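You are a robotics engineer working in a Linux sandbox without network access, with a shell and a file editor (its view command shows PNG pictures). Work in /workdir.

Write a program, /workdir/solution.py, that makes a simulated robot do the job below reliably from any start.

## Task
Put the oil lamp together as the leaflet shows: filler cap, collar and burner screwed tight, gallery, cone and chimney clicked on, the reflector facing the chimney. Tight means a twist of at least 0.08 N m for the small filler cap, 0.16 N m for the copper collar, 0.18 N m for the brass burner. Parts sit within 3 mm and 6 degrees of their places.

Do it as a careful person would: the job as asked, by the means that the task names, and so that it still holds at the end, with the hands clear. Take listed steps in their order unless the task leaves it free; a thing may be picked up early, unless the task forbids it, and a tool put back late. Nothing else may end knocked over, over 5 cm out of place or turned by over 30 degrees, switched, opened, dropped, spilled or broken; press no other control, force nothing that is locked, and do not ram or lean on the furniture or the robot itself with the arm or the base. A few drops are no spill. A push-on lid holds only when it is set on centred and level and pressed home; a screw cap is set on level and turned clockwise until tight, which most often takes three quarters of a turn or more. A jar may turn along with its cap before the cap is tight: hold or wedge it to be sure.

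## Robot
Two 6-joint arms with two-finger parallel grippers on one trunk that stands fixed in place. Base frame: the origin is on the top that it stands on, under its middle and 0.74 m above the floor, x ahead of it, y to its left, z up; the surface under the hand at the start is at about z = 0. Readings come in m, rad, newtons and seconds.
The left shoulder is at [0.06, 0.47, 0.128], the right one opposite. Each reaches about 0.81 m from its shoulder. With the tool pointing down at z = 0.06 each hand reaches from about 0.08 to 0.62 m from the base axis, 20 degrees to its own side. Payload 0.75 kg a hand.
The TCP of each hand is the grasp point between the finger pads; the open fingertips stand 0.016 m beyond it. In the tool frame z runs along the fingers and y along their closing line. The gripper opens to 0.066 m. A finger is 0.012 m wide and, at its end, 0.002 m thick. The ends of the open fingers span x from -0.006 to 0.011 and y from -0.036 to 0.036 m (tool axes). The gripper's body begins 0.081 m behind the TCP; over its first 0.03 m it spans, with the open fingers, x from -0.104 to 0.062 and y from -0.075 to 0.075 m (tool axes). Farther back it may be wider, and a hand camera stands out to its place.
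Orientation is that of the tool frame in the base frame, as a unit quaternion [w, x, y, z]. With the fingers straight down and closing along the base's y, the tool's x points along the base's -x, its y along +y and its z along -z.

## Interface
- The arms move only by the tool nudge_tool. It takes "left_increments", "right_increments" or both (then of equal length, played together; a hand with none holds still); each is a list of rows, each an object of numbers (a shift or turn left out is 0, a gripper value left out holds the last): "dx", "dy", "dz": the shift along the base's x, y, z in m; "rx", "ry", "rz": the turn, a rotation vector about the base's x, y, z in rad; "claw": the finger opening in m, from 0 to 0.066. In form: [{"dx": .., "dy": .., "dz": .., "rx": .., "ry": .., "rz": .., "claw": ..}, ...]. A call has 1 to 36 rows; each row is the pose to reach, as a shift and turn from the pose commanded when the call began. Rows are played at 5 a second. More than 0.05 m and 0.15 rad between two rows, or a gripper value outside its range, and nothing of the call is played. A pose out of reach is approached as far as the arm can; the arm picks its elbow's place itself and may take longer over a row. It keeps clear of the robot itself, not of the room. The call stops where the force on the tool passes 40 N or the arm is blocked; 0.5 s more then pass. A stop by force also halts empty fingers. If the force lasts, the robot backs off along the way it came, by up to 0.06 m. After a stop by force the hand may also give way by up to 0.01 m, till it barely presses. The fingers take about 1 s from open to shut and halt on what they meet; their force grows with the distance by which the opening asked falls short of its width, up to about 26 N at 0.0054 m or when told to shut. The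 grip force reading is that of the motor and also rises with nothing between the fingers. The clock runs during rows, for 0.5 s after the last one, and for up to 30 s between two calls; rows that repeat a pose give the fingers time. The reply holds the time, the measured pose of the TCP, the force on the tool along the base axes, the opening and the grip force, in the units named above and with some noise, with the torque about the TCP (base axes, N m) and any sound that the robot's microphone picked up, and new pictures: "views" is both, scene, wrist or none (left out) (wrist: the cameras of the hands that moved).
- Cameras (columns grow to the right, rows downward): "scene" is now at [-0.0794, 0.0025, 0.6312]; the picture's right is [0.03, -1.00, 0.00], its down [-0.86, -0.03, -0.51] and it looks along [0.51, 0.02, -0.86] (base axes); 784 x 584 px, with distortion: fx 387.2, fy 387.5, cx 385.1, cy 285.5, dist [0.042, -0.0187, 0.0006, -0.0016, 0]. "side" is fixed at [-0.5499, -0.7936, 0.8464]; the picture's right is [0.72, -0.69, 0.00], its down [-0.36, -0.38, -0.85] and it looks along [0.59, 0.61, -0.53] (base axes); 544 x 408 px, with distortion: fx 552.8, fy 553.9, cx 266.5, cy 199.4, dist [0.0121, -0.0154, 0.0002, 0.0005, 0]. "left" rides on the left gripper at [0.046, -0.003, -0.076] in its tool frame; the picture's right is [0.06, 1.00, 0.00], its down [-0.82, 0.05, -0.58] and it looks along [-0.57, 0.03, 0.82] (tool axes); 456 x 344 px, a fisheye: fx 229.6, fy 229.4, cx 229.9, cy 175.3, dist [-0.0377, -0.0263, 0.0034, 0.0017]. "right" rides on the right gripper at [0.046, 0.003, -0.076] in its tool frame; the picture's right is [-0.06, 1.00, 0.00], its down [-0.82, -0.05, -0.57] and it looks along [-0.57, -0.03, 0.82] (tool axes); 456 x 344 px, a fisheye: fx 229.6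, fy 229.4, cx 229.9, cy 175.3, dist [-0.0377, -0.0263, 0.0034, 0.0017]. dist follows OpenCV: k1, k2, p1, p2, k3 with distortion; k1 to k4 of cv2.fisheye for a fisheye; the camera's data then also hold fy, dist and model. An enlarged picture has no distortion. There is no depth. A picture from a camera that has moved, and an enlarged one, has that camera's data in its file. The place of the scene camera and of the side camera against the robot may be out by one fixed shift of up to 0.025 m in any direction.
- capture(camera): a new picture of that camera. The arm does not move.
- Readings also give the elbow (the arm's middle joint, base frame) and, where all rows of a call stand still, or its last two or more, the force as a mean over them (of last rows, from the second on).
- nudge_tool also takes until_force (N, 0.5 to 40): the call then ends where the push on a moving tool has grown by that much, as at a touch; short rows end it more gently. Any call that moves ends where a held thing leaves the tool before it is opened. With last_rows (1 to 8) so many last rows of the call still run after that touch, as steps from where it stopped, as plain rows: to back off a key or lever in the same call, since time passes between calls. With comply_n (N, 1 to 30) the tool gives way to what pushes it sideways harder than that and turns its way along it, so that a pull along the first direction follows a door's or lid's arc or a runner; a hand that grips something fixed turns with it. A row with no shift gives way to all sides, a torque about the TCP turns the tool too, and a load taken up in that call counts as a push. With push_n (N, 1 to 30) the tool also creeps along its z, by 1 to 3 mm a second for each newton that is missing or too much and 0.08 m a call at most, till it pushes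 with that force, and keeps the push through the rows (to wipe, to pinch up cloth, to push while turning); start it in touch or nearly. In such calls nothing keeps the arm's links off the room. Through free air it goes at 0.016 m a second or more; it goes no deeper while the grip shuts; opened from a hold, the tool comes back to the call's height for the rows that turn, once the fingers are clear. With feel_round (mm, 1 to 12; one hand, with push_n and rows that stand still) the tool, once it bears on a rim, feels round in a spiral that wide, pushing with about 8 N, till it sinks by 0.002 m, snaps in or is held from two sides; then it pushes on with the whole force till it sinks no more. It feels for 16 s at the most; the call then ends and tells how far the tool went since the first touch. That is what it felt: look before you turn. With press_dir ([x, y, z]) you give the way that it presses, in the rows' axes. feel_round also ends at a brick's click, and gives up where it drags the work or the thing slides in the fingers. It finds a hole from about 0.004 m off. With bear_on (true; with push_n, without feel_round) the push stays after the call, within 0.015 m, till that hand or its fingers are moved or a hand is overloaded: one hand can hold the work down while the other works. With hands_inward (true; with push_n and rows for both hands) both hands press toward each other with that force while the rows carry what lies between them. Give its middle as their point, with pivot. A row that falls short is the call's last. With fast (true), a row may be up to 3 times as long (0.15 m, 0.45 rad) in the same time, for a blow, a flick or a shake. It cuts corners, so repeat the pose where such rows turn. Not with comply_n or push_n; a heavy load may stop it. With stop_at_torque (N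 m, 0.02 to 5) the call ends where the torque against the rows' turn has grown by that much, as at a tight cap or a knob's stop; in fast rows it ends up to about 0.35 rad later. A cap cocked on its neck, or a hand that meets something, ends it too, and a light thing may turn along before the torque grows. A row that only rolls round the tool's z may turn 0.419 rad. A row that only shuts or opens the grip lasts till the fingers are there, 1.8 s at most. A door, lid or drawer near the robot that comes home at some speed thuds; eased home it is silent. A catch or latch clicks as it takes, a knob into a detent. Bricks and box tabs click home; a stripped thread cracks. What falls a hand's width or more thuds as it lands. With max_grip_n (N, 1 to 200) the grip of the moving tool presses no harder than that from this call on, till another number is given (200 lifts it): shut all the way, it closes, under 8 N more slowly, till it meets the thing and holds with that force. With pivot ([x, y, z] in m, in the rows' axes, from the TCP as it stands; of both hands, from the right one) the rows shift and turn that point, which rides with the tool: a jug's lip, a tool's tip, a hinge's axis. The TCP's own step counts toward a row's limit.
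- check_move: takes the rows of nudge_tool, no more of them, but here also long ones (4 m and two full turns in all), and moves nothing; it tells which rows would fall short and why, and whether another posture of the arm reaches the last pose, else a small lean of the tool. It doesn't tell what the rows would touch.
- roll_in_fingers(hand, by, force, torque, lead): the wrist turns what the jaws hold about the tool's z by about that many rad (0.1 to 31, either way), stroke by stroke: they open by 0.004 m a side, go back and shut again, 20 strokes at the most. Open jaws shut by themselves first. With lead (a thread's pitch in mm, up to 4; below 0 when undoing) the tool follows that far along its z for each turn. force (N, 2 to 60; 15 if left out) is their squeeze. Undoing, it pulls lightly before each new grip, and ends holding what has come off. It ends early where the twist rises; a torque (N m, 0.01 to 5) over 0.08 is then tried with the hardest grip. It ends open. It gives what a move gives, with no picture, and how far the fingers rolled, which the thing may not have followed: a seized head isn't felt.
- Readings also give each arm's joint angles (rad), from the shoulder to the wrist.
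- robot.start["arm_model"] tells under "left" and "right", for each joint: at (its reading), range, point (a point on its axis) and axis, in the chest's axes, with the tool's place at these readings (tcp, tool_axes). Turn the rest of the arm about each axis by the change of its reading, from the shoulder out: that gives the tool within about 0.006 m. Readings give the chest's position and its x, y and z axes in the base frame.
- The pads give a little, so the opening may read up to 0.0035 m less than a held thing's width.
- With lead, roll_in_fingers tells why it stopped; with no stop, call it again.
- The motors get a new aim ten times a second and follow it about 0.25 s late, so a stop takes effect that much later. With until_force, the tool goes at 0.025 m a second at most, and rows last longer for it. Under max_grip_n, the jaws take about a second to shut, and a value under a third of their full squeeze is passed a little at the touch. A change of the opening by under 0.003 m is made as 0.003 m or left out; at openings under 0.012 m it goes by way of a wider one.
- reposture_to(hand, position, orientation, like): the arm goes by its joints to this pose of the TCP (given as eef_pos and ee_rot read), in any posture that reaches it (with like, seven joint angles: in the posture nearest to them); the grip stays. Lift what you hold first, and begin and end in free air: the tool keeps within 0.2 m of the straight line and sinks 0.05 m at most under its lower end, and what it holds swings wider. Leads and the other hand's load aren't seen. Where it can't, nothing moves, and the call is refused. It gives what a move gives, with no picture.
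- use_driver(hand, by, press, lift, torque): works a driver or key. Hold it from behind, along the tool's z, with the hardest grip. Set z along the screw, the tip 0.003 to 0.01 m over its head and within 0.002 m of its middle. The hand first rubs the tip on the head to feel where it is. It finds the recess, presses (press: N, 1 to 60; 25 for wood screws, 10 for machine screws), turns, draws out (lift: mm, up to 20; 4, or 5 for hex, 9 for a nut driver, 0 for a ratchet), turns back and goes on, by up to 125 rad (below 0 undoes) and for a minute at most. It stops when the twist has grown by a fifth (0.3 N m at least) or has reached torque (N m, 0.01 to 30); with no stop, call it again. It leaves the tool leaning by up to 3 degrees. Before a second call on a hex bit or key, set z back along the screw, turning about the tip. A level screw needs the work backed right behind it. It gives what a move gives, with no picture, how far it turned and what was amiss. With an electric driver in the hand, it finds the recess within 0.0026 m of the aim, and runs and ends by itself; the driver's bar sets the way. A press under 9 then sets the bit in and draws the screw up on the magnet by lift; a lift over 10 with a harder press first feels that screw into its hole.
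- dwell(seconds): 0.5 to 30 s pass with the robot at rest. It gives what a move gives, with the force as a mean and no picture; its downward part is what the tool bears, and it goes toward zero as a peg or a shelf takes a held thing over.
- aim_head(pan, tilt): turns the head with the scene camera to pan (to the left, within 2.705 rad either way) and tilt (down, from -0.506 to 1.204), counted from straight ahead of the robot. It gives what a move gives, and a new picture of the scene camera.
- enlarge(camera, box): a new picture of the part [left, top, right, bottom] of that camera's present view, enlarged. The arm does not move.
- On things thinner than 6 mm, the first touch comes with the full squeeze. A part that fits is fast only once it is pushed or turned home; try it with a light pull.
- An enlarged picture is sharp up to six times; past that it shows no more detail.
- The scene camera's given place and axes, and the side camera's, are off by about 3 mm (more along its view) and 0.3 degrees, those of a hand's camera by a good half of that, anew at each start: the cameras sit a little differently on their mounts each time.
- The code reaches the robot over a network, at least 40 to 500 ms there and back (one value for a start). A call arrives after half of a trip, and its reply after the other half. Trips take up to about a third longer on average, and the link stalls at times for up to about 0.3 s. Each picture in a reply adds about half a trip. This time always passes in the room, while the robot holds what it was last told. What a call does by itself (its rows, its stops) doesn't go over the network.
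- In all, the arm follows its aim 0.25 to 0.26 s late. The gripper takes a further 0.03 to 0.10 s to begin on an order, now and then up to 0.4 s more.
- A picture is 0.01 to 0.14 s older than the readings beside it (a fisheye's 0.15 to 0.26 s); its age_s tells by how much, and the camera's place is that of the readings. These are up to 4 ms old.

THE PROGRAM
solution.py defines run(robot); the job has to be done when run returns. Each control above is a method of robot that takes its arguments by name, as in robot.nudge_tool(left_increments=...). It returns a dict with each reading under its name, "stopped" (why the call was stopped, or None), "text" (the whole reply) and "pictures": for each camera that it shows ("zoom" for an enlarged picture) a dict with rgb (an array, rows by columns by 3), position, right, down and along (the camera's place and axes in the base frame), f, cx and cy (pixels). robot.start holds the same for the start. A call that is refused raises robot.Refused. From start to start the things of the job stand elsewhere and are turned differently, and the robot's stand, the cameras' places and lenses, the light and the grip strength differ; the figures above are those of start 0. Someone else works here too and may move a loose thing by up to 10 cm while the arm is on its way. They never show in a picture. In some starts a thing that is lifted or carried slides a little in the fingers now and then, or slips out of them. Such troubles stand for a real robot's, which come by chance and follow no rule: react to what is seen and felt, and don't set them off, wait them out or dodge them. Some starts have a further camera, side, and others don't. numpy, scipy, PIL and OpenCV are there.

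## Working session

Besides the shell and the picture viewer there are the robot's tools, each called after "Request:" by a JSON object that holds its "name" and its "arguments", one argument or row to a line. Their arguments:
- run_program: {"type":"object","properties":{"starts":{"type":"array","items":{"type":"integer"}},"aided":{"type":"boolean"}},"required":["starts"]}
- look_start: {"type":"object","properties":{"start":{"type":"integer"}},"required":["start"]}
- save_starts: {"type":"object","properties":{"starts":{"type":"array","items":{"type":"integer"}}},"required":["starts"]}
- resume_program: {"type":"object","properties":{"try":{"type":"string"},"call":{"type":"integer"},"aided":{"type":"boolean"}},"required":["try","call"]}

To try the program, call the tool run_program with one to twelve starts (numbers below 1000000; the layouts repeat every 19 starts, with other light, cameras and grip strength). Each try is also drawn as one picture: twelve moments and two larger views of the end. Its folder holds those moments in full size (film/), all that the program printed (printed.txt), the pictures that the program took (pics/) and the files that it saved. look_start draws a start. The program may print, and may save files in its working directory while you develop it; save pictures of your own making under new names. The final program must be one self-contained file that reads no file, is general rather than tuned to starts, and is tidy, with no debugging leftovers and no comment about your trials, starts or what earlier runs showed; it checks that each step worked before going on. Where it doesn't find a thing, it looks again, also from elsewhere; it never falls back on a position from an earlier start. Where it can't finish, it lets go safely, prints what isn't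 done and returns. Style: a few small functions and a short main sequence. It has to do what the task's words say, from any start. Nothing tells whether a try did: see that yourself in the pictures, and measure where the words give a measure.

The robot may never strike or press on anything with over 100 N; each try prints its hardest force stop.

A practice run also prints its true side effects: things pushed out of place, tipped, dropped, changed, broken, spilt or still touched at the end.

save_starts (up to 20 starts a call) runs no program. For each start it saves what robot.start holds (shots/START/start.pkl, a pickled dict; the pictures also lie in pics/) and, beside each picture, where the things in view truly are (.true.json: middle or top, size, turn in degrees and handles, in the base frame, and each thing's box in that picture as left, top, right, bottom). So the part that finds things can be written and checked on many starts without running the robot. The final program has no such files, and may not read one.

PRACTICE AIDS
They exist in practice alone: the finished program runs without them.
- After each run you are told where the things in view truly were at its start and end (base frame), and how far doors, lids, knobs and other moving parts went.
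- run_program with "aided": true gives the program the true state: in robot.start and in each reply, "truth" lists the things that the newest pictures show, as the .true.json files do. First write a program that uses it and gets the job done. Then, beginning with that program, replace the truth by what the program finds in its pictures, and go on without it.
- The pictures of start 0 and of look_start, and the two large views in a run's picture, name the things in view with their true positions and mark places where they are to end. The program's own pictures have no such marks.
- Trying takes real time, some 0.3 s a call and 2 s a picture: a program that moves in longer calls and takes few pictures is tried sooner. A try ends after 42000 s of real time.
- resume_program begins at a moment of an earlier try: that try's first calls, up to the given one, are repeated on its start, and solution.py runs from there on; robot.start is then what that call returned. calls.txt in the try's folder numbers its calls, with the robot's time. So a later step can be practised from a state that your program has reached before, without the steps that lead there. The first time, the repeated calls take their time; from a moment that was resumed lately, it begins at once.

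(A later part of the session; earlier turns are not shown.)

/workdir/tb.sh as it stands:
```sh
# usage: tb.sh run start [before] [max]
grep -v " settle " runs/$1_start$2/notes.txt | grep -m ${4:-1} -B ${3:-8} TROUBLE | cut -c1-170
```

Request:
{"name": "run_program", "arguments": {
  "starts": [161,153,154,157,165,167,170,177,156,160,166,164]
}}

```text
start 161: the program ran to its end; ended at 1853 s after 811 calls; force stops 0; side effects: none; picture: runs/058_start161/film.png
truly, at the start (base frame, m): lamp fount middle [0.334, 0.103, 0.033], turned -48.0 degrees; lamp wick middle [0.39, 0.365, 0.056], turned -73.0 degrees; tin reflector middle [0.404, 0.292, 0.097], turned -73.0 degrees; small filler cap middle [0.112, 0.175, 0.01], turned -64.0 degrees; copper collar middle [0.079, 0.264, 0.013], turned -71.0 degrees; brass burner middle [0.391, -0.109, 0.017], turned 27.0 degrees; pronged gallery middle [0.22, -0.064, 0.007], turned 153.0 degrees; flame cone middle [0.246, -0.17, 0.016], turned -2.0 degrees; glass chimney middle [0.358, -0.26, 0.034], turned 124.0 degrees; wick holder middle [0.403, 0.321, 0.023], turned -73.0 degrees; leaflet middle [0.602, -0.006, 0.133], turned -96.0 degrees
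truly, at the end (base frame, m): lamp fount middle [0.161, 0.048, 0.033], turned -62.0 degrees; lamp wick middle [0.157, 0.046, 0.064], turned -23.0 degrees; tin reflector middle [0.214, 0.076, 0.106], turned -62.0 degrees; small filler cap middle [0.121, 0.084, 0.062], turned -86.0 degrees; copper collar middle [0.157, 0.046, 0.068], turned -62.0 degrees; brass burner middle [0.161, 0.049, 0.086], turned 38.0 degrees; pronged gallery middle [0.157, 0.046, 0.099], turned 148.0 degrees; flame cone middle [0.157, 0.046, 0.111], turned 11.0 degrees; glass chimney middle [0.157, 0.046, 0.17], turned -47.0 degrees; wick holder middle [0.401, 0.32, 0.023], turned -73.0 degrees; leaflet middle [0.53, -0.731, 0.133], turned 0.0 degrees
collar: the left hand was stopped: stopped in row 9 (left hand): the held thing left the tool; the commanded pose is now the measured one
The lamp is put together.

start 153: the program ran to its end; ended at 1879 s after 863 calls; force stops 0; side effects: none; picture: runs/058_start153/film.png
truly, at the start (base frame, m): lamp fount middle [0.161, 0.088, 0.033], turned -124.0 degrees; lamp wick middle [0.299, 0.33, 0.056], turned -80.0 degrees; tin reflector middle [0.305, 0.256, 0.097], turned -80.0 degrees; small filler cap middle [0.184, 0.238, 0.01], turned 98.0 degrees; copper collar middle [0.231, 0.407, 0.013], turned 95.0 degrees; brass burner middle [0.301, 0.112, 0.017], turned -95.0 degrees; pronged gallery middle [0.312, 0.014, 0.007], turned -3.0 degrees; flame cone middle [0.121, -0.197, 0.016], turned -158.0 degrees; glass chimney middle [0.259, -0.123, 0.034], turned -170.0 degrees; wick holder middle [0.307, 0.285, 0.023], turned -80.0 degrees; leaflet middle [0.492, 0.126, 0.133], turned -94.0 degrees; leaflet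 middle [0.43, -0.731, 0.133], turned 0.0 degrees
truly, at the end (base frame, m): lamp fount middle [0.184, 0.048, 0.033], turned -45.0 degrees; lamp wick middle [0.181, 0.045, 0.064], turned -4.0 degrees; tin reflector middle [0.302, 0.257, 0.097], turned -81.0 degrees; small filler cap middle [0.135, 0.071, 0.062], turned 73.0 degrees; copper collar middle [0.181, 0.045, 0.068], turned 85.0 degrees; brass burner middle [0.184, 0.041, 0.085], turned -51.0 degrees; pronged gallery middle [0.181, 0.045, 0.099], turned -29.0 degrees; flame cone middle [0.181, 0.045, 0.111], turned -176.0 degrees; glass chimney middle [0.181, 0.045, 0.17], turned -101.0 degrees; wick holder middle [0.306, 0.284, 0.023], turned -81.0 degrees
collar: the collar is not where it was
burner: the burner is not where it was
reflector: there is no free way for the right arm
reflector: there is no free way for the right arm
reflector: there is no free way for the right arm
reflector: there is no free way for the right arm
reflector: there is no free way for the right arm
reflector: there is no free way for the right arm
Stopped: the step with the reflector failed 6 times. Not done: reflector.

start 154: the program ran to its end; ended at 1685 s after 807 calls; force stops 0; side effects: none; picture: runs/058_start154/film.png
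truly, at the start (base frame, m): lamp fount middle [0.216, 0.084, 0.033], turned -7.0 degrees; lamp wick middle [0.301, 0.363, 0.056], turned -82.0 degrees; tin reflector middle [0.304, 0.289, 0.097], turned -82.0 degrees; small filler cap middle [0.347, -0.028, 0.01], turned -5.0 degrees; copper collar middle [0.121, 0.225, 0.013], turned 107.0 degrees; brass burner middle [0.242, -0.245, 0.017], turned -119.0 degrees; pronged gallery middle [0.183, -0.128, 0.007], turned 7.0 degrees; flame cone middle [0.303, -0.134, 0.016], turned 168.0 degrees; glass chimney middle [0.413, -0.336, 0.031], turned -56.0 degrees; wick holder middle [0.307, 0.317, 0.023], turned -82.0 degrees; leaflet middle [0.535, 0.038, 0.133], turned -78.0 degrees
truly, at the end (base frame, m): lamp fount middle [0.187, 0.038, 0.033], turned -40.0 degrees; lamp wick middle [0.184, 0.035, 0.063], turned -80.0 degrees; tin reflector middle [0.226, 0.084, 0.106], turned -40.0 degrees; small filler cap middle [0.137, 0.056, 0.062], turned 16.0 degrees; copper collar middle [0.184, 0.034, 0.068], turned 108.0 degrees; brass burner middle [0.182, 0.029, 0.085], turned -107.0 degrees; pronged gallery middle [0.184, 0.034, 0.099], turned 35.0 degrees; flame cone middle [0.184, 0.034, 0.111], turned -168.0 degrees; glass chimney middle [0.184, 0.034, 0.17], turned -46.0 degrees; wick holder middle [0.306, 0.317, 0.023], turned -83.0 degrees; leaflet middle [0.48, -0.781, 0.133], turned 0.0 degrees
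gallery: the gallery is not where it was
The lamp is put together.

start 157: the program ran to its end; ended at 2137 s after 922 calls; force stops 0; side effects: none; picture: runs/058_start157/film.png
truly, at the start (base frame, m): lamp fount middle [0.234, 0.051, 0.033], turned -109.0 degrees; lamp wick middle [0.201, 0.326, 0.056], turned -52.0 degrees; tin reflector middle [0.241, 0.264, 0.097], turned -52.0 degrees; small filler cap middle [0.074, 0.264, 0.01], turned 105.0 degrees; copper collar middle [0.388, 0.277, 0.013], turned 73.0 degrees; brass burner middle [0.156, -0.124, 0.017], turned -111.0 degrees; pronged gallery middle [0.427, -0.298, 0.007], turned 64.0 degrees; flame cone middle [0.382, 0.074, 0.016], turned 132.0 degrees; glass chimney middle [0.259, -0.222, 0.031], turned -162.0 degrees; wick holder middle [0.23, 0.29, 0.023], turned -52.0 degrees; leaflet middle [0.551, 0.107, 0.133], turned -91.0 degrees
truly, at the end (base frame, m): lamp fount middle [0.218, 0.028, 0.033], turned -66.0 degrees; lamp wick middle [0.214, 0.027, 0.063], turned -9.0 degrees; tin reflector middle [0.273, 0.052, 0.106], turned -66.0 degrees; small filler cap middle [0.181, 0.067, 0.062], turned 124.0 degrees; copper collar middle [0.214, 0.026, 0.068], turned 44.0 degrees; brass burner middle [0.209, 0.023, 0.085], turned -139.0 degrees; pronged gallery middle [0.214, 0.026, 0.099], turned 117.0 degrees; flame cone middle [0.214, 0.026, 0.111], turned 132.0 degrees; glass chimney middle [0.214, 0.026, 0.17], turned -1.0 degrees; wick holder middle [0.229, 0.289, 0.023], turned -52.0 degrees; leaflet middle [0.48, -0.781, 0.133], turned 0.0 degrees
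The lamp is put together.

start 165: the program ran to its end; ended at 1940 s after 843 calls; force stops 0; side effects: none; picture: runs/058_start165/film.png
truly, at the start (base frame, m): lamp fount middle [0.147, -0.036, 0.033], turned -83.0 degrees; lamp wick middle [0.224, 0.311, 0.056], turned -91.0 degrees; tin reflector middle [0.215, 0.237, 0.097], turned -91.0 degrees; small filler cap middle [0.17, 0.147, 0.01], turned 13.0 degrees; copper collar middle [0.345, 0.083, 0.013], turned 59.0 degrees; brass burner middle [0.294, -0.029, 0.017], turned -127.0 degrees; pronged gallery middle [0.302, -0.113, 0.007], turned 0.0 degrees; flame cone middle [0.072, -0.179, 0.016], turned 106.0 degrees; glass chimney middle [0.166, -0.271, 0.034], turned 179.0 degrees; leaflet middle [0.51, -0.071, 0.133], turned -95.0 degrees; wick holder middle [0.223, 0.265, 0.023], turned -91.0 degrees
truly, at the end (base frame, m): lamp fount middle [0.175, 0.036, 0.033], turned -66.0 degrees; lamp wick middle [0.171, 0.034, 0.063], turned -86.0 degrees; tin reflector middle [0.23, 0.061, 0.106], turned -66.0 degrees; small filler cap middle [0.137, 0.074, 0.062], turned 9.0 degrees; copper collar middle [0.171, 0.034, 0.068], turned 9.0 degrees; brass burner middle [0.172, 0.028, 0.085], turned -72.0 degrees; pronged gallery middle [0.171, 0.034, 0.099], turned 16.0 degrees; flame cone middle [0.171, 0.034, 0.111], turned 103.0 degrees; glass chimney middle [0.171, 0.034, 0.17], turned -18.0 degrees; wick holder middle [0.223, 0.265, 0.023], turned -91.0 degrees; leaflet middle [0.43, -0.831, 0.133], turned 0.0 degrees
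The lamp is put together.

start 167: the program ran to its end; ended at 1783 s after 808 calls; force stops 0; side effects: none; picture: runs/058_start167/film.png
truly, at the start (base frame, m): lamp fount middle [0.326, 0.13, 0.033], turned 69.0 degrees; lamp wick middle [0.291, 0.367, 0.056], turned -65.0 degrees; tin reflector middle [0.316, 0.297, 0.097], turned -65.0 degrees; small filler cap middle [0.367, -0.023, 0.01], turned -141.0 degrees; copper collar middle [0.006, 0.235, 0.013], turned 110.0 degrees; brass burner middle [0.28, -0.042, 0.017], turned 76.0 degrees; pronged gallery middle [0.143, -0.205, 0.007], turned -143.0 degrees; flame cone middle [0.293, -0.218, 0.016], turned -70.0 degrees; glass chimney middle [0.394, -0.181, 0.031], turned 35.0 degrees; wick holder middle [0.31, 0.325, 0.023], turned -65.0 degrees; leaflet middle [0.573, 0.029, 0.133], turned -98.0 degrees
truly, at the end (base frame, m): lamp fount middle [0.176, 0.045, 0.033], turned -51.0 degrees; lamp wick middle [0.172, 0.042, 0.064], turned -12.0 degrees; tin reflector middle [0.223, 0.083, 0.106], turned -51.0 degrees; small filler cap middle [0.13, 0.072, 0.062], turned -129.0 degrees; copper collar middle [0.172, 0.042, 0.068], turned 138.0 degrees; brass burner middle [0.174, 0.048, 0.085], turned 77.0 degrees; pronged gallery middle [0.172, 0.042, 0.099], turned -140.0 degrees; flame cone middle [0.172, 0.042, 0.111], turned -33.0 degrees; glass chimney middle [0.172, 0.042, 0.17], turned 51.0 degrees; wick holder middle [0.311, 0.325, 0.023], turned -65.0 degrees; leaflet middle [0.48, -0.731, 0.133], turned 0.0 degrees
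The lamp is put together.

start 170: the program ran to its end; ended at 1929 s after 930 calls; force stops 0; side effects: none; picture: runs/058_start170/film.png
truly, at the start (base frame, m): lamp fount middle [0.339, -0.063, 0.033], turned 90.0 degrees; lamp wick middle [0.361, 0.167, 0.056], turned -97.0 degrees; tin reflector middle [0.344, 0.094, 0.097], turned -97.0 degrees; small filler cap middle [0.219, -0.069, 0.01], turned 153.0 degrees; copper collar middle [0.113, 0.034, 0.013], turned -30.0 degrees; brass burner middle [0.257, -0.331, 0.017], turned -85.0 degrees; pronged gallery middle [0.246, -0.212, 0.007], turned 113.0 degrees; flame cone middle [0.39, -0.341, 0.016], turned 91.0 degrees; glass chimney middle [0.056, -0.249, 0.034], turned -159.0 degrees; wick holder middle [0.355, 0.121, 0.023], turned -97.0 degrees; leaflet middle [0.586, -0.046, 0.133], turned -93.0 degrees
truly, at the end (base frame, m): lamp fount middle [0.202, 0.04, 0.033], turned -61.0 degrees; lamp wick middle [0.197, 0.038, 0.064], turned -84.0 degrees; tin reflector middle [0.255, 0.068, 0.106], turned -61.0 degrees; small filler cap middle [0.161, 0.075, 0.062], turned 155.0 degrees; copper collar middle [0.198, 0.038, 0.068], turned 10.0 degrees; brass burner middle [0.2, 0.032, 0.085], turned -73.0 degrees; pronged gallery middle [0.198, 0.038, 0.099], turned 129.0 degrees; flame cone middle [0.198, 0.038, 0.111], turned 142.0 degrees; glass chimney middle [0.198, 0.038, 0.17], turned -107.0 degrees
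fount: the right hand was stopped: stopped in row 12 (right hand): the held thing left the tool; the commanded pose is now the measured one
The lamp is put together.

start 177: the program ran to its end; ended at 1663 s after 806 calls; force stops 0; side effects: none; picture: runs/058_start177/film.png
truly, at the start (base frame, m): lamp fount middle [0.233, 0.065, 0.033], turned 15.0 degrees; lamp wick middle [0.346, 0.35, 0.056], turned -96.0 degrees; tin reflector middle [0.332, 0.277, 0.097], turned -96.0 degrees; small filler cap middle [0.084, 0.06, 0.01], turned -68.0 degrees; copper collar middle [0.08, 0.236, 0.013], turned 4.0 degrees; brass burner middle [0.12, -0.168, 0.017], turned -132.0 degrees; pronged gallery middle [0.223, -0.139, 0.007], turned -116.0 degrees; flame cone middle [0.312, -0.082, 0.016], turned 86.0 degrees; glass chimney middle [0.33, -0.319, 0.034], turned -85.0 degrees; leaflet middle [0.514, -0.014, 0.133], turned -82.0 degrees; wick holder middle [0.341, 0.304, 0.023], turned -96.0 degrees
truly, at the end (base frame, m): lamp fount middle [0.197, 0.038, 0.033], turned -44.0 degrees; lamp wick middle [0.193, 0.035, 0.063], turned 5.0 degrees; tin reflector middle [0.239, 0.081, 0.106], turned -44.0 degrees; small filler cap middle [0.148, 0.06, 0.062], turned -151.0 degrees; copper collar middle [0.194, 0.035, 0.068], turned 34.0 degrees; brass burner middle [0.189, 0.031, 0.085], turned -137.0 degrees; pronged gallery middle [0.194, 0.035, 0.099], turned -96.0 degrees; flame cone middle [0.194, 0.035, 0.111], turned 101.0 degrees; glass chimney middle [0.194, 0.035, 0.17], turned -43.0 degrees; wick holder middle [0.341, 0.304, 0.023], turned -96.0 degrees; leaflet middle [0.48, -0.781, 0.133], turned 0.0 degrees
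fount: the left hand was stopped: stopped in row 7 (left hand): the held thing left the tool; the commanded pose is now the measured one
The lamp is put together.

start 156: the program ran to its end; ended at 1913 s after 847 calls; force stops 0; side effects: none; picture: runs/058_start156/film.png
truly, at the start (base frame, m): lamp fount middle [0.321, 0.023, 0.033], turned -66.0 degrees; lamp wick middle [0.266, 0.298, 0.056], turned -121.0 degrees; tin reflector middle [0.222, 0.239, 0.097], turned -121.0 degrees; small filler cap middle [0.13, 0.195, 0.01], turned 35.0 degrees; copper collar middle [0.369, 0.164, 0.013], turned 131.0 degrees; brass burner middle [0.101, -0.249, 0.017], turned 29.0 degrees; pronged gallery middle [0.213, -0.356, 0.007], turned -21.0 degrees; flame cone middle [0.176, -0.055, 0.016], turned 71.0 degrees; glass chimney middle [0.334, -0.226, 0.034], turned 167.0 degrees; wick holder middle [0.242, 0.258, 0.023], turned -121.0 degrees; leaflet middle [0.589, -0.005, 0.133], turned -86.0 degrees
truly, at the end (base frame, m): lamp fount middle [0.279, 0.006, 0.033], turned -46.0 degrees; lamp wick middle [0.276, 0.002, 0.064], turned -7.0 degrees; tin reflector middle [0.323, 0.047, 0.106], turned -46.0 degrees; small filler cap middle [0.231, 0.029, 0.062], turned 90.0 degrees; copper collar middle [0.276, 0.003, 0.068], turned 113.0 degrees; brass burner middle [0.282, 0.004, 0.085], turned 12.0 degrees; pronged gallery middle [0.276, 0.003, 0.099], turned 15.0 degrees; flame cone middle [0.276, 0.003, 0.111], turned 142.0 degrees; glass chimney middle [0.276, 0.003, 0.17], turned -47.0 degrees; wick holder middle [0.243, 0.258, 0.023], turned -121.0 degrees; leaflet middle [0.48, -0.831, 0.133], turned 0.0 degrees
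collar: the collar is not where it was
The lamp is put together.

start 160: the program ran to its end; ended at 1595 s after 753 calls; force stops 0; side effects: none; picture: runs/058_start160/film.png
truly, at the start (base frame, m): lamp fount middle [0.295, -0.066, 0.033], turned -74.0 degrees; lamp wick middle [0.289, 0.192, 0.056], turned -84.0 degrees; tin reflector middle [0.29, 0.118, 0.097], turned -84.0 degrees; small filler cap middle [0.183, 0.336, 0.01], turned 61.0 degrees; copper collar middle [0.3, 0.283, 0.013], turned 80.0 degrees; brass burner middle [0.047, -0.118, 0.017], turned 143.0 degrees; pronged gallery middle [0.177, -0.369, 0.007], turned 45.0 degrees; flame cone middle [0.122, -0.157, 0.016], turned 11.0 degrees; glass chimney middle [0.352, -0.343, 0.034], turned -78.0 degrees; wick holder middle [0.294, 0.146, 0.023], turned -84.0 degrees; leaflet middle [0.566, -0.103, 0.133], turned -98.0 degrees
truly, at the end (base frame, m): lamp fount middle [0.184, -0.027, 0.033], turned -39.0 degrees; lamp wick middle [0.181, -0.03, 0.064], turned -24.0 degrees; tin reflector middle [0.222, 0.02, 0.106], turned -39.0 degrees; small filler cap middle [0.133, -0.01, 0.062], turned 7.0 degrees; copper collar middle [0.181, -0.03, 0.068], turned -59.0 degrees; brass burner middle [0.179, -0.036, 0.085], turned -106.0 degrees; pronged gallery middle [0.181, -0.03, 0.099], turned 68.0 degrees; flame cone middle [0.181, -0.03, 0.111], turned -27.0 degrees; glass chimney middle [0.181, -0.03, 0.17], turned -20.0 degrees; leaflet middle [0.48, -0.831, 0.133], turned 0.0 degrees
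The lamp is put together.

start 166: the program ran to its end; ended at 1796 s after 900 calls; force stops 0; side effects: none; picture: runs/058_start166/film.png
truly, at the start (base frame, m): lamp fount middle [0.341, 0.011, 0.033], turned 149.0 degrees; lamp wick middle [0.4, 0.285, 0.056], turned -85.0 degrees; tin reflector middle [0.399, 0.211, 0.097], turned -85.0 degrees; small filler cap middle [0.192, 0.297, 0.01], turned -101.0 degrees; copper collar middle [0.284, 0.232, 0.013], turned -150.0 degrees; brass burner middle [0.404, -0.285, 0.017], turned 169.0 degrees; pronged gallery middle [0.189, -0.065, 0.007], turned -76.0 degrees; flame cone middle [0.439, -0.21, 0.016], turned -143.0 degrees; glass chimney middle [0.254, -0.311, 0.034], turned 93.0 degrees; wick holder middle [0.404, 0.239, 0.023], turned -85.0 degrees; leaflet middle [0.617, -0.011, 0.133], turned -90.0 degrees
truly, at the end (base frame, m): lamp fount middle [0.301, 0.009, 0.033], turned -46.0 degrees; lamp wick middle [0.298, 0.007, 0.064], turned -6.0 degrees; tin reflector middle [0.344, 0.051, 0.106], turned -46.0 degrees; small filler cap middle [0.252, 0.032, 0.062], turned -106.0 degrees; copper collar middle [0.297, 0.006, 0.068], turned -156.0 degrees; brass burner middle [0.292, 0.005, 0.085], turned -165.0 degrees; pronged gallery middle [0.297, 0.006, 0.099], turned -21.0 degrees; flame cone middle [0.297, 0.006, 0.111], turned -43.0 degrees; glass chimney middle [0.297, 0.006, 0.17], turned -179.0 degrees; wick holder middle [0.411, 0.24, 0.023], turned -83.0 degrees
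The lamp is put together.

start 164: the program ran to its end; ended at 1763 s after 888 calls; force stops 0; side effects: none; picture: runs/058_start164/film.png
truly, at the start (base frame, m): lamp fount middle [0.376, 0.021, 0.033], turned -15.0 degrees; lamp wick middle [0.301, 0.31, 0.056], turned -106.0 degrees; tin reflector middle [0.274, 0.241, 0.097], turned -106.0 degrees; small filler cap middle [0.076, 0.019, 0.01], turned 25.0 degrees; copper collar middle [0.214, 0.048, 0.013], turned 63.0 degrees; brass burner middle [0.415, -0.297, 0.017], turned -86.0 degrees; pronged gallery middle [0.237, -0.217, 0.007], turned -64.0 degrees; flame cone middle [0.149, -0.163, 0.016], turned -12.0 degrees; glass chimney middle [0.418, -0.138, 0.034], turned 166.0 degrees; wick holder middle [0.288, 0.265, 0.023], turned -106.0 degrees; leaflet middle [0.639, -0.024, 0.133], turned -93.0 degrees
truly, at the end (base frame, m): lamp fount middle [0.329, 0.013, 0.033], turned -38.0 degrees; lamp wick middle [0.326, 0.01, 0.064], turned -18.0 degrees; tin reflector middle [0.366, 0.061, 0.106], turned -38.0 degrees; small filler cap middle [0.279, 0.03, 0.062], turned 168.0 degrees; copper collar middle [0.326, 0.01, 0.068], turned 26.0 degrees; brass burner middle [0.331, 0.006, 0.085], turned -42.0 degrees; pronged gallery middle [0.326, 0.01, 0.099], turned -82.0 degrees; flame cone middle [0.326, 0.01, 0.111], turned -10.0 degrees; glass chimney middle [0.326, 0.01, 0.17], turned 172.0 degrees; wick holder middle [0.288, 0.265, 0.023], turned -105.0 degrees
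The lamp is put together.
```

```bash
cd /workdir && sh tb.sh 058 153 8 3 | cut -c1-220 | head -80; cat src/50_room.py
```

```text
#196   seen collar 0.9321 True [225.8  409.42   0.15] 0.0129 0.0744 [141]
#197   seen cone 0.8595 True [ 112.64 -196.37    0.05] -0.0014 0.0692 [56]
#197 missing []
#198 in place cap 0.75 [-0.24 -0.16  0.23 -0.08  0.52 -0.2 ]
#198 CKPT cap
#198 PICK collar left 0.0
#200 locate collar 0.7964 [ -7.87 -12.22   0.24  -0.06   0.38  -0.03]
#202 locate collar 0.0346 [-6.35  2.4  -0.3   0.21 -0.1  -0.05]
#202 TROUBLE collar the collar is not where it was
--
#514 locate burner 0.8397 [ 0.43 -0.15  0.05 -0.15 -0.21 -0.59]
#516 locate burner 0.8274 [-0.01  0.34 -0.22 -0.07  0.11  0.41]
#519 at grasp [ 0.29 -0.72  0.9 ] [-0.3 -0.1  1.5]
#520 grip burner 0.0414
#521 pressed p [172.94  47.36  88.46] F [-0.27  0.86  9.31] M [-0.05 -0.06  0.03] op 0.0414 q6 2.909
#522 !! {'stopped': 'stopped in row 18 (left hand): the torque grew by the amount asked; the commanded pose is now the measured 
#522 twisted p [175.    50.1   85.53] F [-0.7  2.2  0.4] M [-0.21 -0.27  0.  ] op 0.0382 q6 2.470
#527 locate burner 0.4495 [-0.9  -1.48 -0.36 -0.17 -0.04 17.73]
#527 TROUBLE burner the burner is not where it was
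--
#825 at grasp [-0.55  0.7   0.14] [ 3.7 -1.8 -0.4]
#826 grip reflector 0.015
#828 HOLD 0.9 [ 0.31 -0.81 -0.25  0.9   1.09  0.52]
#830 LOOKOUTS 127 [(np.float64(-1.55), 176), (np.float64(-1.05), -83)]
#833   lamp right 0.7582 [ 0.52  0.8  -0.55  0.14 -0.11 -0.15]
#837   lamp right 0.7672 [-0.95 -0.44 -1.79  0.12  0.27  0.31]
#837   part 0.7077 moved [-0.71  0.51  0.1  -1.07 -1.2  -1.09] on lamp [ 1.27  0.49 68.76] 1.1857
#840   lamp right 0.754 [-1.03 -0.43 -1.67  0.14  0.34  0.32]
#840 TROUBLE reflector there is no free way for the right arm


# ---------------------------------------------------------------- moving among the things

SAFE = 0.015


def home(arm):
    """The tool pose in which the hand is out of the work and out of the head camera's view."""
    return standing(0.26, 0.52 * arm.side, 0.25 * arm.side, 0.29) @ turn(y=np.pi)


class Room:
    """Where everything is believed to be, and ways through it for the arms."""

    def __init__(self, robot):
        self.robot = robot
        self.arms = [Arm(robot, "left"), Arm(robot, "right")]
        self.places = {}                 # frames of the things that stand or lie on their own
        self.mounted = {}                # frames, in the fount's, of the parts that are on the lamp
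        self.lamp = MODELS["fount"]
        self.set_on = None               # the part that stands on the lamp, but is not yet known to be fast
        self.in_holder = set(IN_HOLDER)
        self.upset = set()               # the parts that may lie otherwise than they were laid out
        self.came_from = np.eye(4)       # where the part that was lifted last lay
        self.lookouts = []               # (arm, posture or None) for each of the two views of a part that is being put on
        self.random = np.random.default_rng(0)

    @property
    def clicked(self):
        return any(arm.clicked for arm in self.arms)

    def model(self, name):
        return self.lamp if name == "fount" else MODELS[name]

    def other(self, arm):
        return self.arms[arm is self.arms[0]]

    def nearer(self, point):
        return min(self.arms, key=lambda arm: size(point - shoulder(arm.side)))

    def holder_of(self, name):
        return next((arm for arm in self.arms if arm.load and arm.load[0] == name), None)

    def frame_of(self, name):
        arm = self.holder_of(name)
        return arm.tool @ arm.load[1] if arm else self.places[name]

    def things(self, *without):
        return [(self.model(name), frame) for name, frame in self.places.items() if name not in without]

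    def screens(self, name):
        """What may hide a thing from a hand's camera: the other things, and fingers that hold something."""
        return self.things(name, "leaflet") + [(fingers(arm.opening), arm.tool) for arm in self.arms if arm.load]

    def robot_parts(self, arms):
        parts = [(MAST, np.eye(4))] + [(PLINTH, pose(shoulder(side) * [1, 1, 0])) for side in (1, -1)]
        for arm in arms:
            parts += zip((UPPER_LINK, FORE_LINK, WHOLE_HAND), links(arm.side, arm.q))
        return parts

    def clearance(self, arm, postures, without=(), opening=None, table=True):
        """The least gap, up to 0.04 m, round the arm in each posture: with its load, or empty and at this opening."""
        frames = np.array([links(arm.side, q) for q in postures])
        points = [hand(arm.opening if opening is None else opening).skin]
        if arm.load and opening is None:
            points.append(apply(arm.load[1], self.model(arm.load[0]).skin))
        spine = np.linspace([0, 0, 0], [0, 0, FOREARM], 11)
        tool, fore, upper = (np.einsum("kij,nj->kni", frames[:, link, :3, :3], skin) + frames[:, link, None, :3, 3]
                             for link, skin in ((2, np.concatenate(points)), (1, spine), (0, spine[5:])))
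        gaps = [np.full(len(frames), 0.04), fore[..., 2].min(1) - 0.045]
        gaps.append(tool[..., 2].min(1) if table else tool[:, :len(PALM.skin), 2].min(1))
        other = self.other(arm)
        carried = [(self.model(other.load[0]), other.tool @ other.load[1])] if other.load else []
        limbs = np.concatenate([fore, upper], 1)
        for model, frame in self.things(*without) + self.robot_parts([other]) + carried:
            gaps.append(model.distance(apply(inv(frame), tool)).min(1))
            if model is not PLINTH:
                gaps.append(model.distance(apply(inv(frame), limbs), 0.09).min(1) - 0.045)
        own = np.einsum("kji,knj->kni", frames[:, 0, :3, :3], tool - frames[:, 0, None, :3, 3])
        return np.min(gaps + [UPPER_LINK.distance(own).min(1)], 0)

    def way_is_free(self, arm, start, end, margins):
        """Whether the straight way between two postures keeps clear; margins are those of its two ends."""
        travel = np.abs(end - start) @ [0.55, 0.55, 0.45, 0.2, 0.22, 0.12]
        shares = np.linspace(0, 1, int(travel / 0.02) + 3)
        needed = np.minimum(SAFE, np.minimum(margins[0] + 0.06 * travel * shares, margins[1] + 0.06 * travel * (1 - shares)))
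        postures = start + shares[:, None] * (end - start)
        return all((self.clearance(arm, postures[some]) >= needed[some]).all() for some in (slice(2, None, 5), slice(1, -1)))

    def route(self, arm, goal):
        """Postures by way of which the arm gets to the goal posture."""
        ends = [arm.q, goal]
        margins = np.minimum(self.clearance(arm, ends) - 0.003, SAFE)
        if self.way_is_free(arm, *ends, margins):
            return [goal]
        nodes = ends + [inverse(arm.side, home(arm))]
        for q, rise in product(ends, (0.04, 0.09, 0.16, 0.24)):
            nodes.append(inverse(arm.side, shift(z=rise) @ forward(arm.side, q)))
        for _ in range(4):
            for share in self.random.uniform(0, 1, 14):
                q = ends[0] + share * (ends[1] - ends[0]) + self.random.normal(0, [0.25, 0.25, 0.25, 0.1, 0.2, 0.1])
                q[1] -= self.random.uniform(0, 0.6)
                nodes.append(np.clip(q, JOINT_LOW + [0.2, 0.8, 0.3, 0.2, 2.2, 0.1], JOINT_HIGH - 0.15))
            nodes = ends + [q for q in nodes[2:] if q is not None and self.clearance(arm, [q])[0] > SAFE]
            way = self.shortest_way(arm, nodes, np.r_[margins, [SAFE] * (len(nodes) - 2)])
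            if way:
                return way
        raise Trouble(f"there is no free way for the {arm.name} arm")

    def shortest_way(self, arm, nodes, margins):
        tools = np.array([forward(arm.side, q)[:3, 3] for q in nodes])
        lengths, checked = cdist(tools, tools) + 0.1 * cdist(nodes, nodes) + 0.03, set()
        for _ in range(60):
            before = dijkstra(lengths, indices=0, return_predecessors=True)[1]
            if before[1] < 0:
                return None
            chain = [1]
            while chain[0]:
                chain.insert(0, before[chain[0]])
            for a, b in zip(chain, chain[1:]):
                if (a, b) not in checked and not self.way_is_free(arm, nodes[a], nodes[b], margins[[a, b]]):
                    lengths[a, b] = lengths[b, a] = 0
                    break
                checked.add((a, b))
            else:
                return [nodes[k] for k in chain[1:]]
        return None

    def move(self, arm, tool, claw=None):
        arm.travel(self.route(arm, arm.joints_for(tool)), claw=claw)

    def park(self, *arms):
        for arm in arms or self.arms:
            if size(change(arm.tool, home(arm))) > 0.08:
                self.move(arm, home(arm))
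                arm.restate()
```

```bash
cd /workdir && cat src/70_plan.py
```

```text
# ---------------------------------------------------------------- planning grasps

@dataclass
class Part:
    """How a part is held and put on. Heights (mm) are those of its bottom on the lamp."""
    top: float                   # where it is just clear of the lamp
    gate: float                  # where it enters its narrow place
    rest: float                  # where it comes to rest before it is screwed or clicked on
    seat: float                  # where it ends
    width: float                 # of the place where it is held
    grasp: float                 # the TCP's height over its bottom
    waist: float                 # the height at which it is taken where it has fallen over
    over: np.ndarray = field(default_factory=lambda: np.eye(4))
    slants: tuple = (0, -12, 12, -24, 24)    # degrees between the fingers and its axis that are worth trying
    spare: float = 22.0          # how much wider than it the fingers open
    shank: float = 0.0           # the height on it of what enters the narrow place
    twist: float = 0.0           # N m that make it tight
    push: tuple = ()             # the opening and the fingertips' height for pressing it till it clicks

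    def at(self, height):
        return self.over @ shift(z=height * MM)


PARTS = {
    "fount": Part(0, 0, 0, 0, 30, 72.5, 60),
    "cap": Part(64, 64, 57, 52, 25, 22, 11, FILLER, twist=0.08),
    "collar": Part(66, 66, 60, 55, 40, 19, 7, twist=0.16),
    "wick": Part(81, 29, 14, 14, 13, 91.5, 86, slants=(-35, -25), shank=52),
    "burner": Part(115, 99, 73, 68.4, 43.8, 23, 15, twist=0.18),
    "gallery": Part(115, 102.5, 94, 92.5, 59.2, 18, 5, push=(30, 2.5)),
    "cone": Part(115, 102.5, 96.5, 95, 32, 22, 11, spare=13, push=(16, 30.4)),
    "chimney": Part(126, 105.5, 96.5, 95, 40, 134, 134, slants=(-65, -50, -30, 0, 30, 50, 65), push=(50, 103)),
    "reflector": Part(45.7, 45.7, 14.5, 14.5, 15.8, 72, 30, shift(y=0.0725), slants=(42, 55, 70)),
}
ORDER = list(PARTS)[1:]
SLANTED = ("wick", "chimney", "reflector")
HOVER = 0.025


def spare_opening(name):
    return min((PARTS[name].width + PARTS[name].spare) * MM, OPEN)


def grasp_at(height, spin, slant, back=0.0):
    """A tool frame that aims at the part's axis at this height (mm), slant degrees from its top."""
    return shift(z=height * MM) @ turn(z=spin) @ turn(y=np.pi + slant * DEG) @ shift(z=-back)


def reflector_grasps(fallen):
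    """By the edges of its stem, or by the rim of its dish, along the slope there."""
    part = PARTS["reflector"]
    heights, slants = ((part.grasp, part.waist), (55, 70, 90, 110)) if fallen else ((part.grasp,), part.slants)
    stem = [grasp_at(height, spin * np.pi / 2, way * slant, 0.005)
            for height, spin, way, slant in product(heights, (1, -1), (1, -1), slants)]
    rim = [shift(y=-0.009) @ grasp_at(134.5, spin, slant, 0.047) @ turn(x=-0.256 * np.cos(spin))
           for spin in (0, np.pi) for slant in (-75, -60, -45, -30, 30, 45, 60, 75)]
    return [tool for tool in stem if meets_only_waist("reflector", tool)] + ([] if fallen else rim)


def meets_only_waist(name, grasp):
    """Whether the hand keeps off the rest of the part, as off the burner's knob."""
    return hand((PARTS[name].width + 10) * MM, OPEN).distance(apply(inv(grasp), MODELS[name].skin)).min() > 0.003


def grasps(name, frame=np.eye(4)):
    """Tool frames, in the part's own, that hold it as it stands or lies."""
    part, tilt, spins = PARTS[name], lean(frame), np.arange(0, 360, 15) * DEG
    if name == "reflector":
        return reflector_grasps(tilt > 0.6)
    if tilt < 0.6:
        found = [grasp_at(part.grasp, spin, slant) for spin in spins for slant in part.slants]
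    elif tilt > 2.7:
        found = [grasp_at(part.waist, spin, slant, 0.005) for spin in spins for slant in (160, 180, 200)]
    else:
        spins = np.arctan2(frame[2, 1], frame[2, 0]) + np.array([0, 15, -15, 180, 195, 165]) * DEG
        found = [grasp_at(part.waist, spin, way * slant, 0.003 * (name != "chimney"))
                 for spin in spins for way in (1, -1) for slant in (52, 65, 80, 95, 110, 125, 140, 155)]
    return [grasp for grasp in found if name != "burner" or meets_only_waist(name, grasp)]


def off_the_table(name, frame, grasp):
    """The grasp, drawn back till the open fingers keep off the table, or None where they would lose their hold."""
    tool = frame @ grasp
    lowest = apply(tool, hand(spare_opening(name)).skin)[:, 2].min()
    back = max((0.0005 if name == "reflector" else 0.002) - lowest, 0) / max(-tool[2, 2], 0.1)
    return grasp @ shift(z=-back) if back < (0.005 if lean(frame) < 0.6 or name == "chimney" else 0.01) else None


def comfort(arm, tools):
    """The postures of these tool poses and how far they keep from awkward ones, or None if one is out of reach."""
    postures = [inverse(arm.side, tool) for tool in tools]
    if any(q is None for q in postures) or np.abs(np.diff(postures, axis=0)).max(initial=0) > 1:
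        return None
    q = np.array(postures)
    return q, -(np.maximum(0.7 - q[:, 2], 0) + np.maximum(q[:, 2] - 2.3, 0) + np.maximum(0.8 - q[:, 4], 0)
                + 2 * np.maximum(q[:, 4] - 1.95, 0) + 0.15 * q[:, 3] ** 2 + 0.02 * q[:, 5] ** 2).max()


def rate(room, arm, tools, name, without):
    """How well the open hand can take these poses: the more the better, and None for not at all."""
    rated = comfort(arm, tools)
    if rated is None:
        return None
    gap = room.clearance(arm, rated[0], (name, *without), spare_opening(name), table=False).min()
    return rated[1] + 60 * min(gap, 0.025) if gap > 0.002 else None


def lift_for(room, name):
    return 0.09 if name == "chimney" else 0.06 if name in room.in_holder else 0.05


def slant_of(grasp):
    return np.pi - lean(grasp)


def ways_to_pick(room, name):
    """(rating, arm, grasp) for each way in which the part can be taken, the best first."""
    frame, ways = room.places[name], []
    possible = [off_the_table(name, frame, grasp) for grasp in grasps(name, frame)]
    for arm, grasp in product(room.arms, [grasp for grasp in possible if grasp is not None]):
        tool = frame @ grasp
        rating = rate(room, arm, [tool @ BACK_OFF, tool, shift(z=lift_for(room, name)) @ tool], name, ())
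        if rating is not None:
            ways.append((rating - (name not in SLANTED) * 2 * slant_of(tool) - 2 * abs(tool[2, 1]), arm, grasp))
    return sorted(ways, key=lambda way: -way[0])


def way_to_put(room, arm, name, grasp, first_spin=0):
    """The best turn of the part about its axis for putting it on the lamp with this grasp, and its rating."""
    part, lamp, ways = PARTS[name], room.places["fount"], []
    from_above = name not in SLANTED and slant_of(grasp) < 0.6
    for spin in (0,) if name == "reflector" else np.arange(first_spin, 360, 20) * DEG:
        tools = [lamp @ part.at(height) @ turn(z=spin) @ grasp for height in (part.top + HOVER / MM, part.rest - 1.5)]
        rating = rate(room, arm, tools + [tools[1] @ BACK_OFF], name, ("fount",) if from_above else ())
        if rating is not None:
            ways.append((rating, spin))
    return max(ways, default=None)


def gap_between_hands(name, first, second):
    swept = hand(PARTS[name].width * MM - 0.003, spare_opening(name))
    return min(swept.distance(apply(inv(one) @ other, swept.skin)).min() for one, other in ((first, second), (second, first)))


def way_to_hand_over(room, giver, name, grasp, least_gap=-0.001):
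    """A frame for the part in the air, and a grasp by which the other hand can take it there and put it on, or None."""
    taker, ways = room.other(giver), []
    depths = (0, -0.004) if name in ("cap", "cone", "burner") else (0,)
    gaps = [(gap_between_hands(name, grasp, each), each) for each in (full @ shift(z=depth) for full in grasps(name) for depth in depths)]
    apart = sorted((pair for pair in gaps if pair[0] > least_gap), key=lambda pair: slant_of(pair[1]) - 200 * min(pair[0], 0.008))
    takes = list(islice((each for _, each in apart[:40] if way_to_put(room, taker, name, each)), 6))
    places = room.random.uniform([0.15, -0.12, 0.12], [0.45, 0.12, 0.36], (2500 * bool(takes), 3))
    for frame in (pose(place, Rotation.random(random_state=room.random).as_matrix()) for place in places):
        giving = comfort(giver, [frame @ grasp, frame @ grasp @ BACK_OFF])
        for rank, each in enumerate(takes if giving else ()):
            if taking := comfort(taker, [frame @ each, frame @ each @ BACK_OFF]):
                ways.append((giving[1] + taking[1] - 0.05 * rank, frame, each, giving[0], taking[0]))
    for _, frame, each, giving, taking in sorted(ways, key=lambda way: -way[0])[:80]:
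        if min(room.clearance(arm, q, (name,), OPEN).min() for arm, q in ((giver, giving), (taker, taking))) > 0.03:
            if min(model.distance(apply(inv(place) @ frame, MODELS[name].skin)).min() for model, place in room.things(name)) > 0.025:
                return frame, each
    return None


def plan(room, name):
    """The arm and grasp that suit the part best, where it is and on the lamp; else one from which to hand it over."""
    best, puts, ways = (-np.inf, None), {}, ways_to_pick(room, name)
    for rating, arm, grasp in ways:
        kind = (arm, *grasp[2].round(2))
        if rating > best[0] and kind not in puts:
            puts[kind] = put = way_to_put(room, arm, name, grasp)
            if put and min(rating, put[0]) > best[0]:
                best = min(rating, put[0]), (arm, grasp)
    return best[1] or next(((arm, grasp) for gap, (_, arm, grasp) in product((0.003, 0.0018), ways[:24])
                            if way_to_hand_over(room, arm, name, grasp, gap)), None)


def spots_for(room, arm, name, grasp, rests):
    """Frames in free places of the table at which this grasp can set the part down, lying like one of the rests."""
    things = room.things(name) + room.robot_parts([])
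    for (x, y, yaw), rest in product(room.random.uniform([0.1, -0.38, -np.pi], [0.42, 0.38, np.pi], (300, 3)), rests):
        frame = standing(x, y, yaw) @ shift(*-rest[:2, 3]) @ rest
        tool, skin = frame @ grasp, apply(frame, MODELS[name].skin)
        if (min(model.distance(apply(inv(place), skin)).min() for model, place in things) > 0.035
                and rate(room, arm, [tool @ BACK_OFF, tool, shift(z=0.05) @ tool], name, ()) is not None):
            yield frame


def way_to_move(room, name):
    """An arm, a grasp and a new frame for a part that cannot be put on from where it lies."""
    here = room.places[name]
    for _, arm, grasp in ways_to_pick(room, name)[:3]:
        for frame in islice(spots_for(room, arm, name, grasp, [here]), 8):
            room.places[name] = frame
            helps = plan(room, name)
            room.places[name] = here
            if helps:
                return arm, grasp, frame
    raise Trouble(f"no hand can take the {name}")


def lookouts(room, arm, target, count):
    """One posture, or two well apart, from which this hand's camera sees what the other hand does at the target."""
    worker, found = room.other(arm), []
    outward = np.arctan2(*(target - shoulder(arm.side))[1::-1])
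    screens = [(*thing, 0.025) for thing in room.things("fount") + room.robot_parts([]) + [(PALM, worker.tool)]]
    screens.append((room.lamp, room.places["fount"], 0.005))
    for azimuth, tilt, roll, distance, aside in room.random.uniform([-1.7, 0.3, -3, 0.25, 0.2], [1.7, 1.5, 3, 0.42, 0.8], (900 * count, 5)):
        tool = viewpoint(arm, target, outward + azimuth, tilt, roll, distance, aside)
        sight = (apply(tool, arm.mount[:3, 3]) - target) / distance
        ray = target + np.linspace(0.035, 0.85 * distance, 30)[:, None] * sight
        rated = 0.2 < sight[2] < 0.6 and comfort(arm, [tool])
        if (rated and all(model.distance(apply(inv(frame), ray)).min() > gap for model, frame, gap in screens)
                and room.clearance(arm, rated[0])[0] > 0.035):
            rating = rated[1] + min(abs(sight @ worker.tool[:3, 1]), 0.6) * (count == 1) - sight[2] - 2 * distance
            found.append((rating, np.arctan2(sight[1], sight[0]), rated[0][0]))
    if len(found) < count:
        raise Trouble(f"the {arm.name} hand has no place to watch from")
    best = max(combinations(found, count), key=lambda views: sum(view[0] for view in views) + 4 * abs(np.sin(views[0][1] - views[-1][1])))
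    note("LOOKOUTS", len(found), [(round(view[0], 2), round(view[1] / DEG)) for view in best])
    return [(arm, view[2]) for view in best]


def work_place(room):
    """A place for the fount that both hands reach, with room round it and its bracket to the front left.

    Returns it with the height at which the fount gets there.
    """
    here, places = room.places["fount"], []
    swing = wrap(heading(here) + 35 * DEG)
    swing *= abs(swing) > 15 * DEG
    foot = np.array([(x * MM, y * MM, z) for x, y in disc(70) + disc(45) + disc(15) + [(-13, 79), (13, 79)] for z in (0.005, 0.03)])
    things = room.things("fount") + room.robot_parts([])
    tall = [(room.model(name), room.places[name]) for name in ("leaflet", "reflector") if name in room.places]
    for x, y in [here[:2, 3], *product(np.arange(0.15, 0.37, 0.01), np.arange(-0.1, 0.1, 0.01))]:
        reach = np.hypot(x - 0.06, abs(y) + 0.47)
        if reach < 0.57:
            way = [standing(*(here[:2, 3] + k * ([x, y] - here[:2, 3])), heading(here) - k * swing) for k in np.linspace(0.1, 1, 10)]
            points = np.array([apply(frame, foot) for frame in way])
            low, high = (np.min([model.distance(apply(inv(frame), points + rise * UP)).min(1) for model, frame in things], 0)
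                         for rise in (0, 0.042))
            axis, over_cap = [[x, y, z] for z in (0.1, 0.16, 0.22)], apply(way[-1] @ FILLER, [[0, 0, 0.16]])
            air, cap_air = (min([model.distance(apply(inv(frame), points), 0.2).min() for model, frame in bodies], default=1)
                            for points, bodies in ((axis, tall), (over_cap, things)))
            cost = (size([x, y] - here[:2, 3]) + 10 * max(reach - 0.52, 0) + 8 * max(0.035 - low[-1], 0) + 6 * max(0.15 - air, 0)
                    + 12 * max(0.11 - cap_air, 0) + 0.12 * (low.min() < 0.008) + 10 * (min(high.min(), low[-1]) < 0.008))
            places.append((cost, way[-1], 0.006 if low.min() >= 0.008 else 0.05))
    note("work place", min(places, key=lambda place: place[0])[0])
    return min(places, key=lambda place: place[0])[1:]
```

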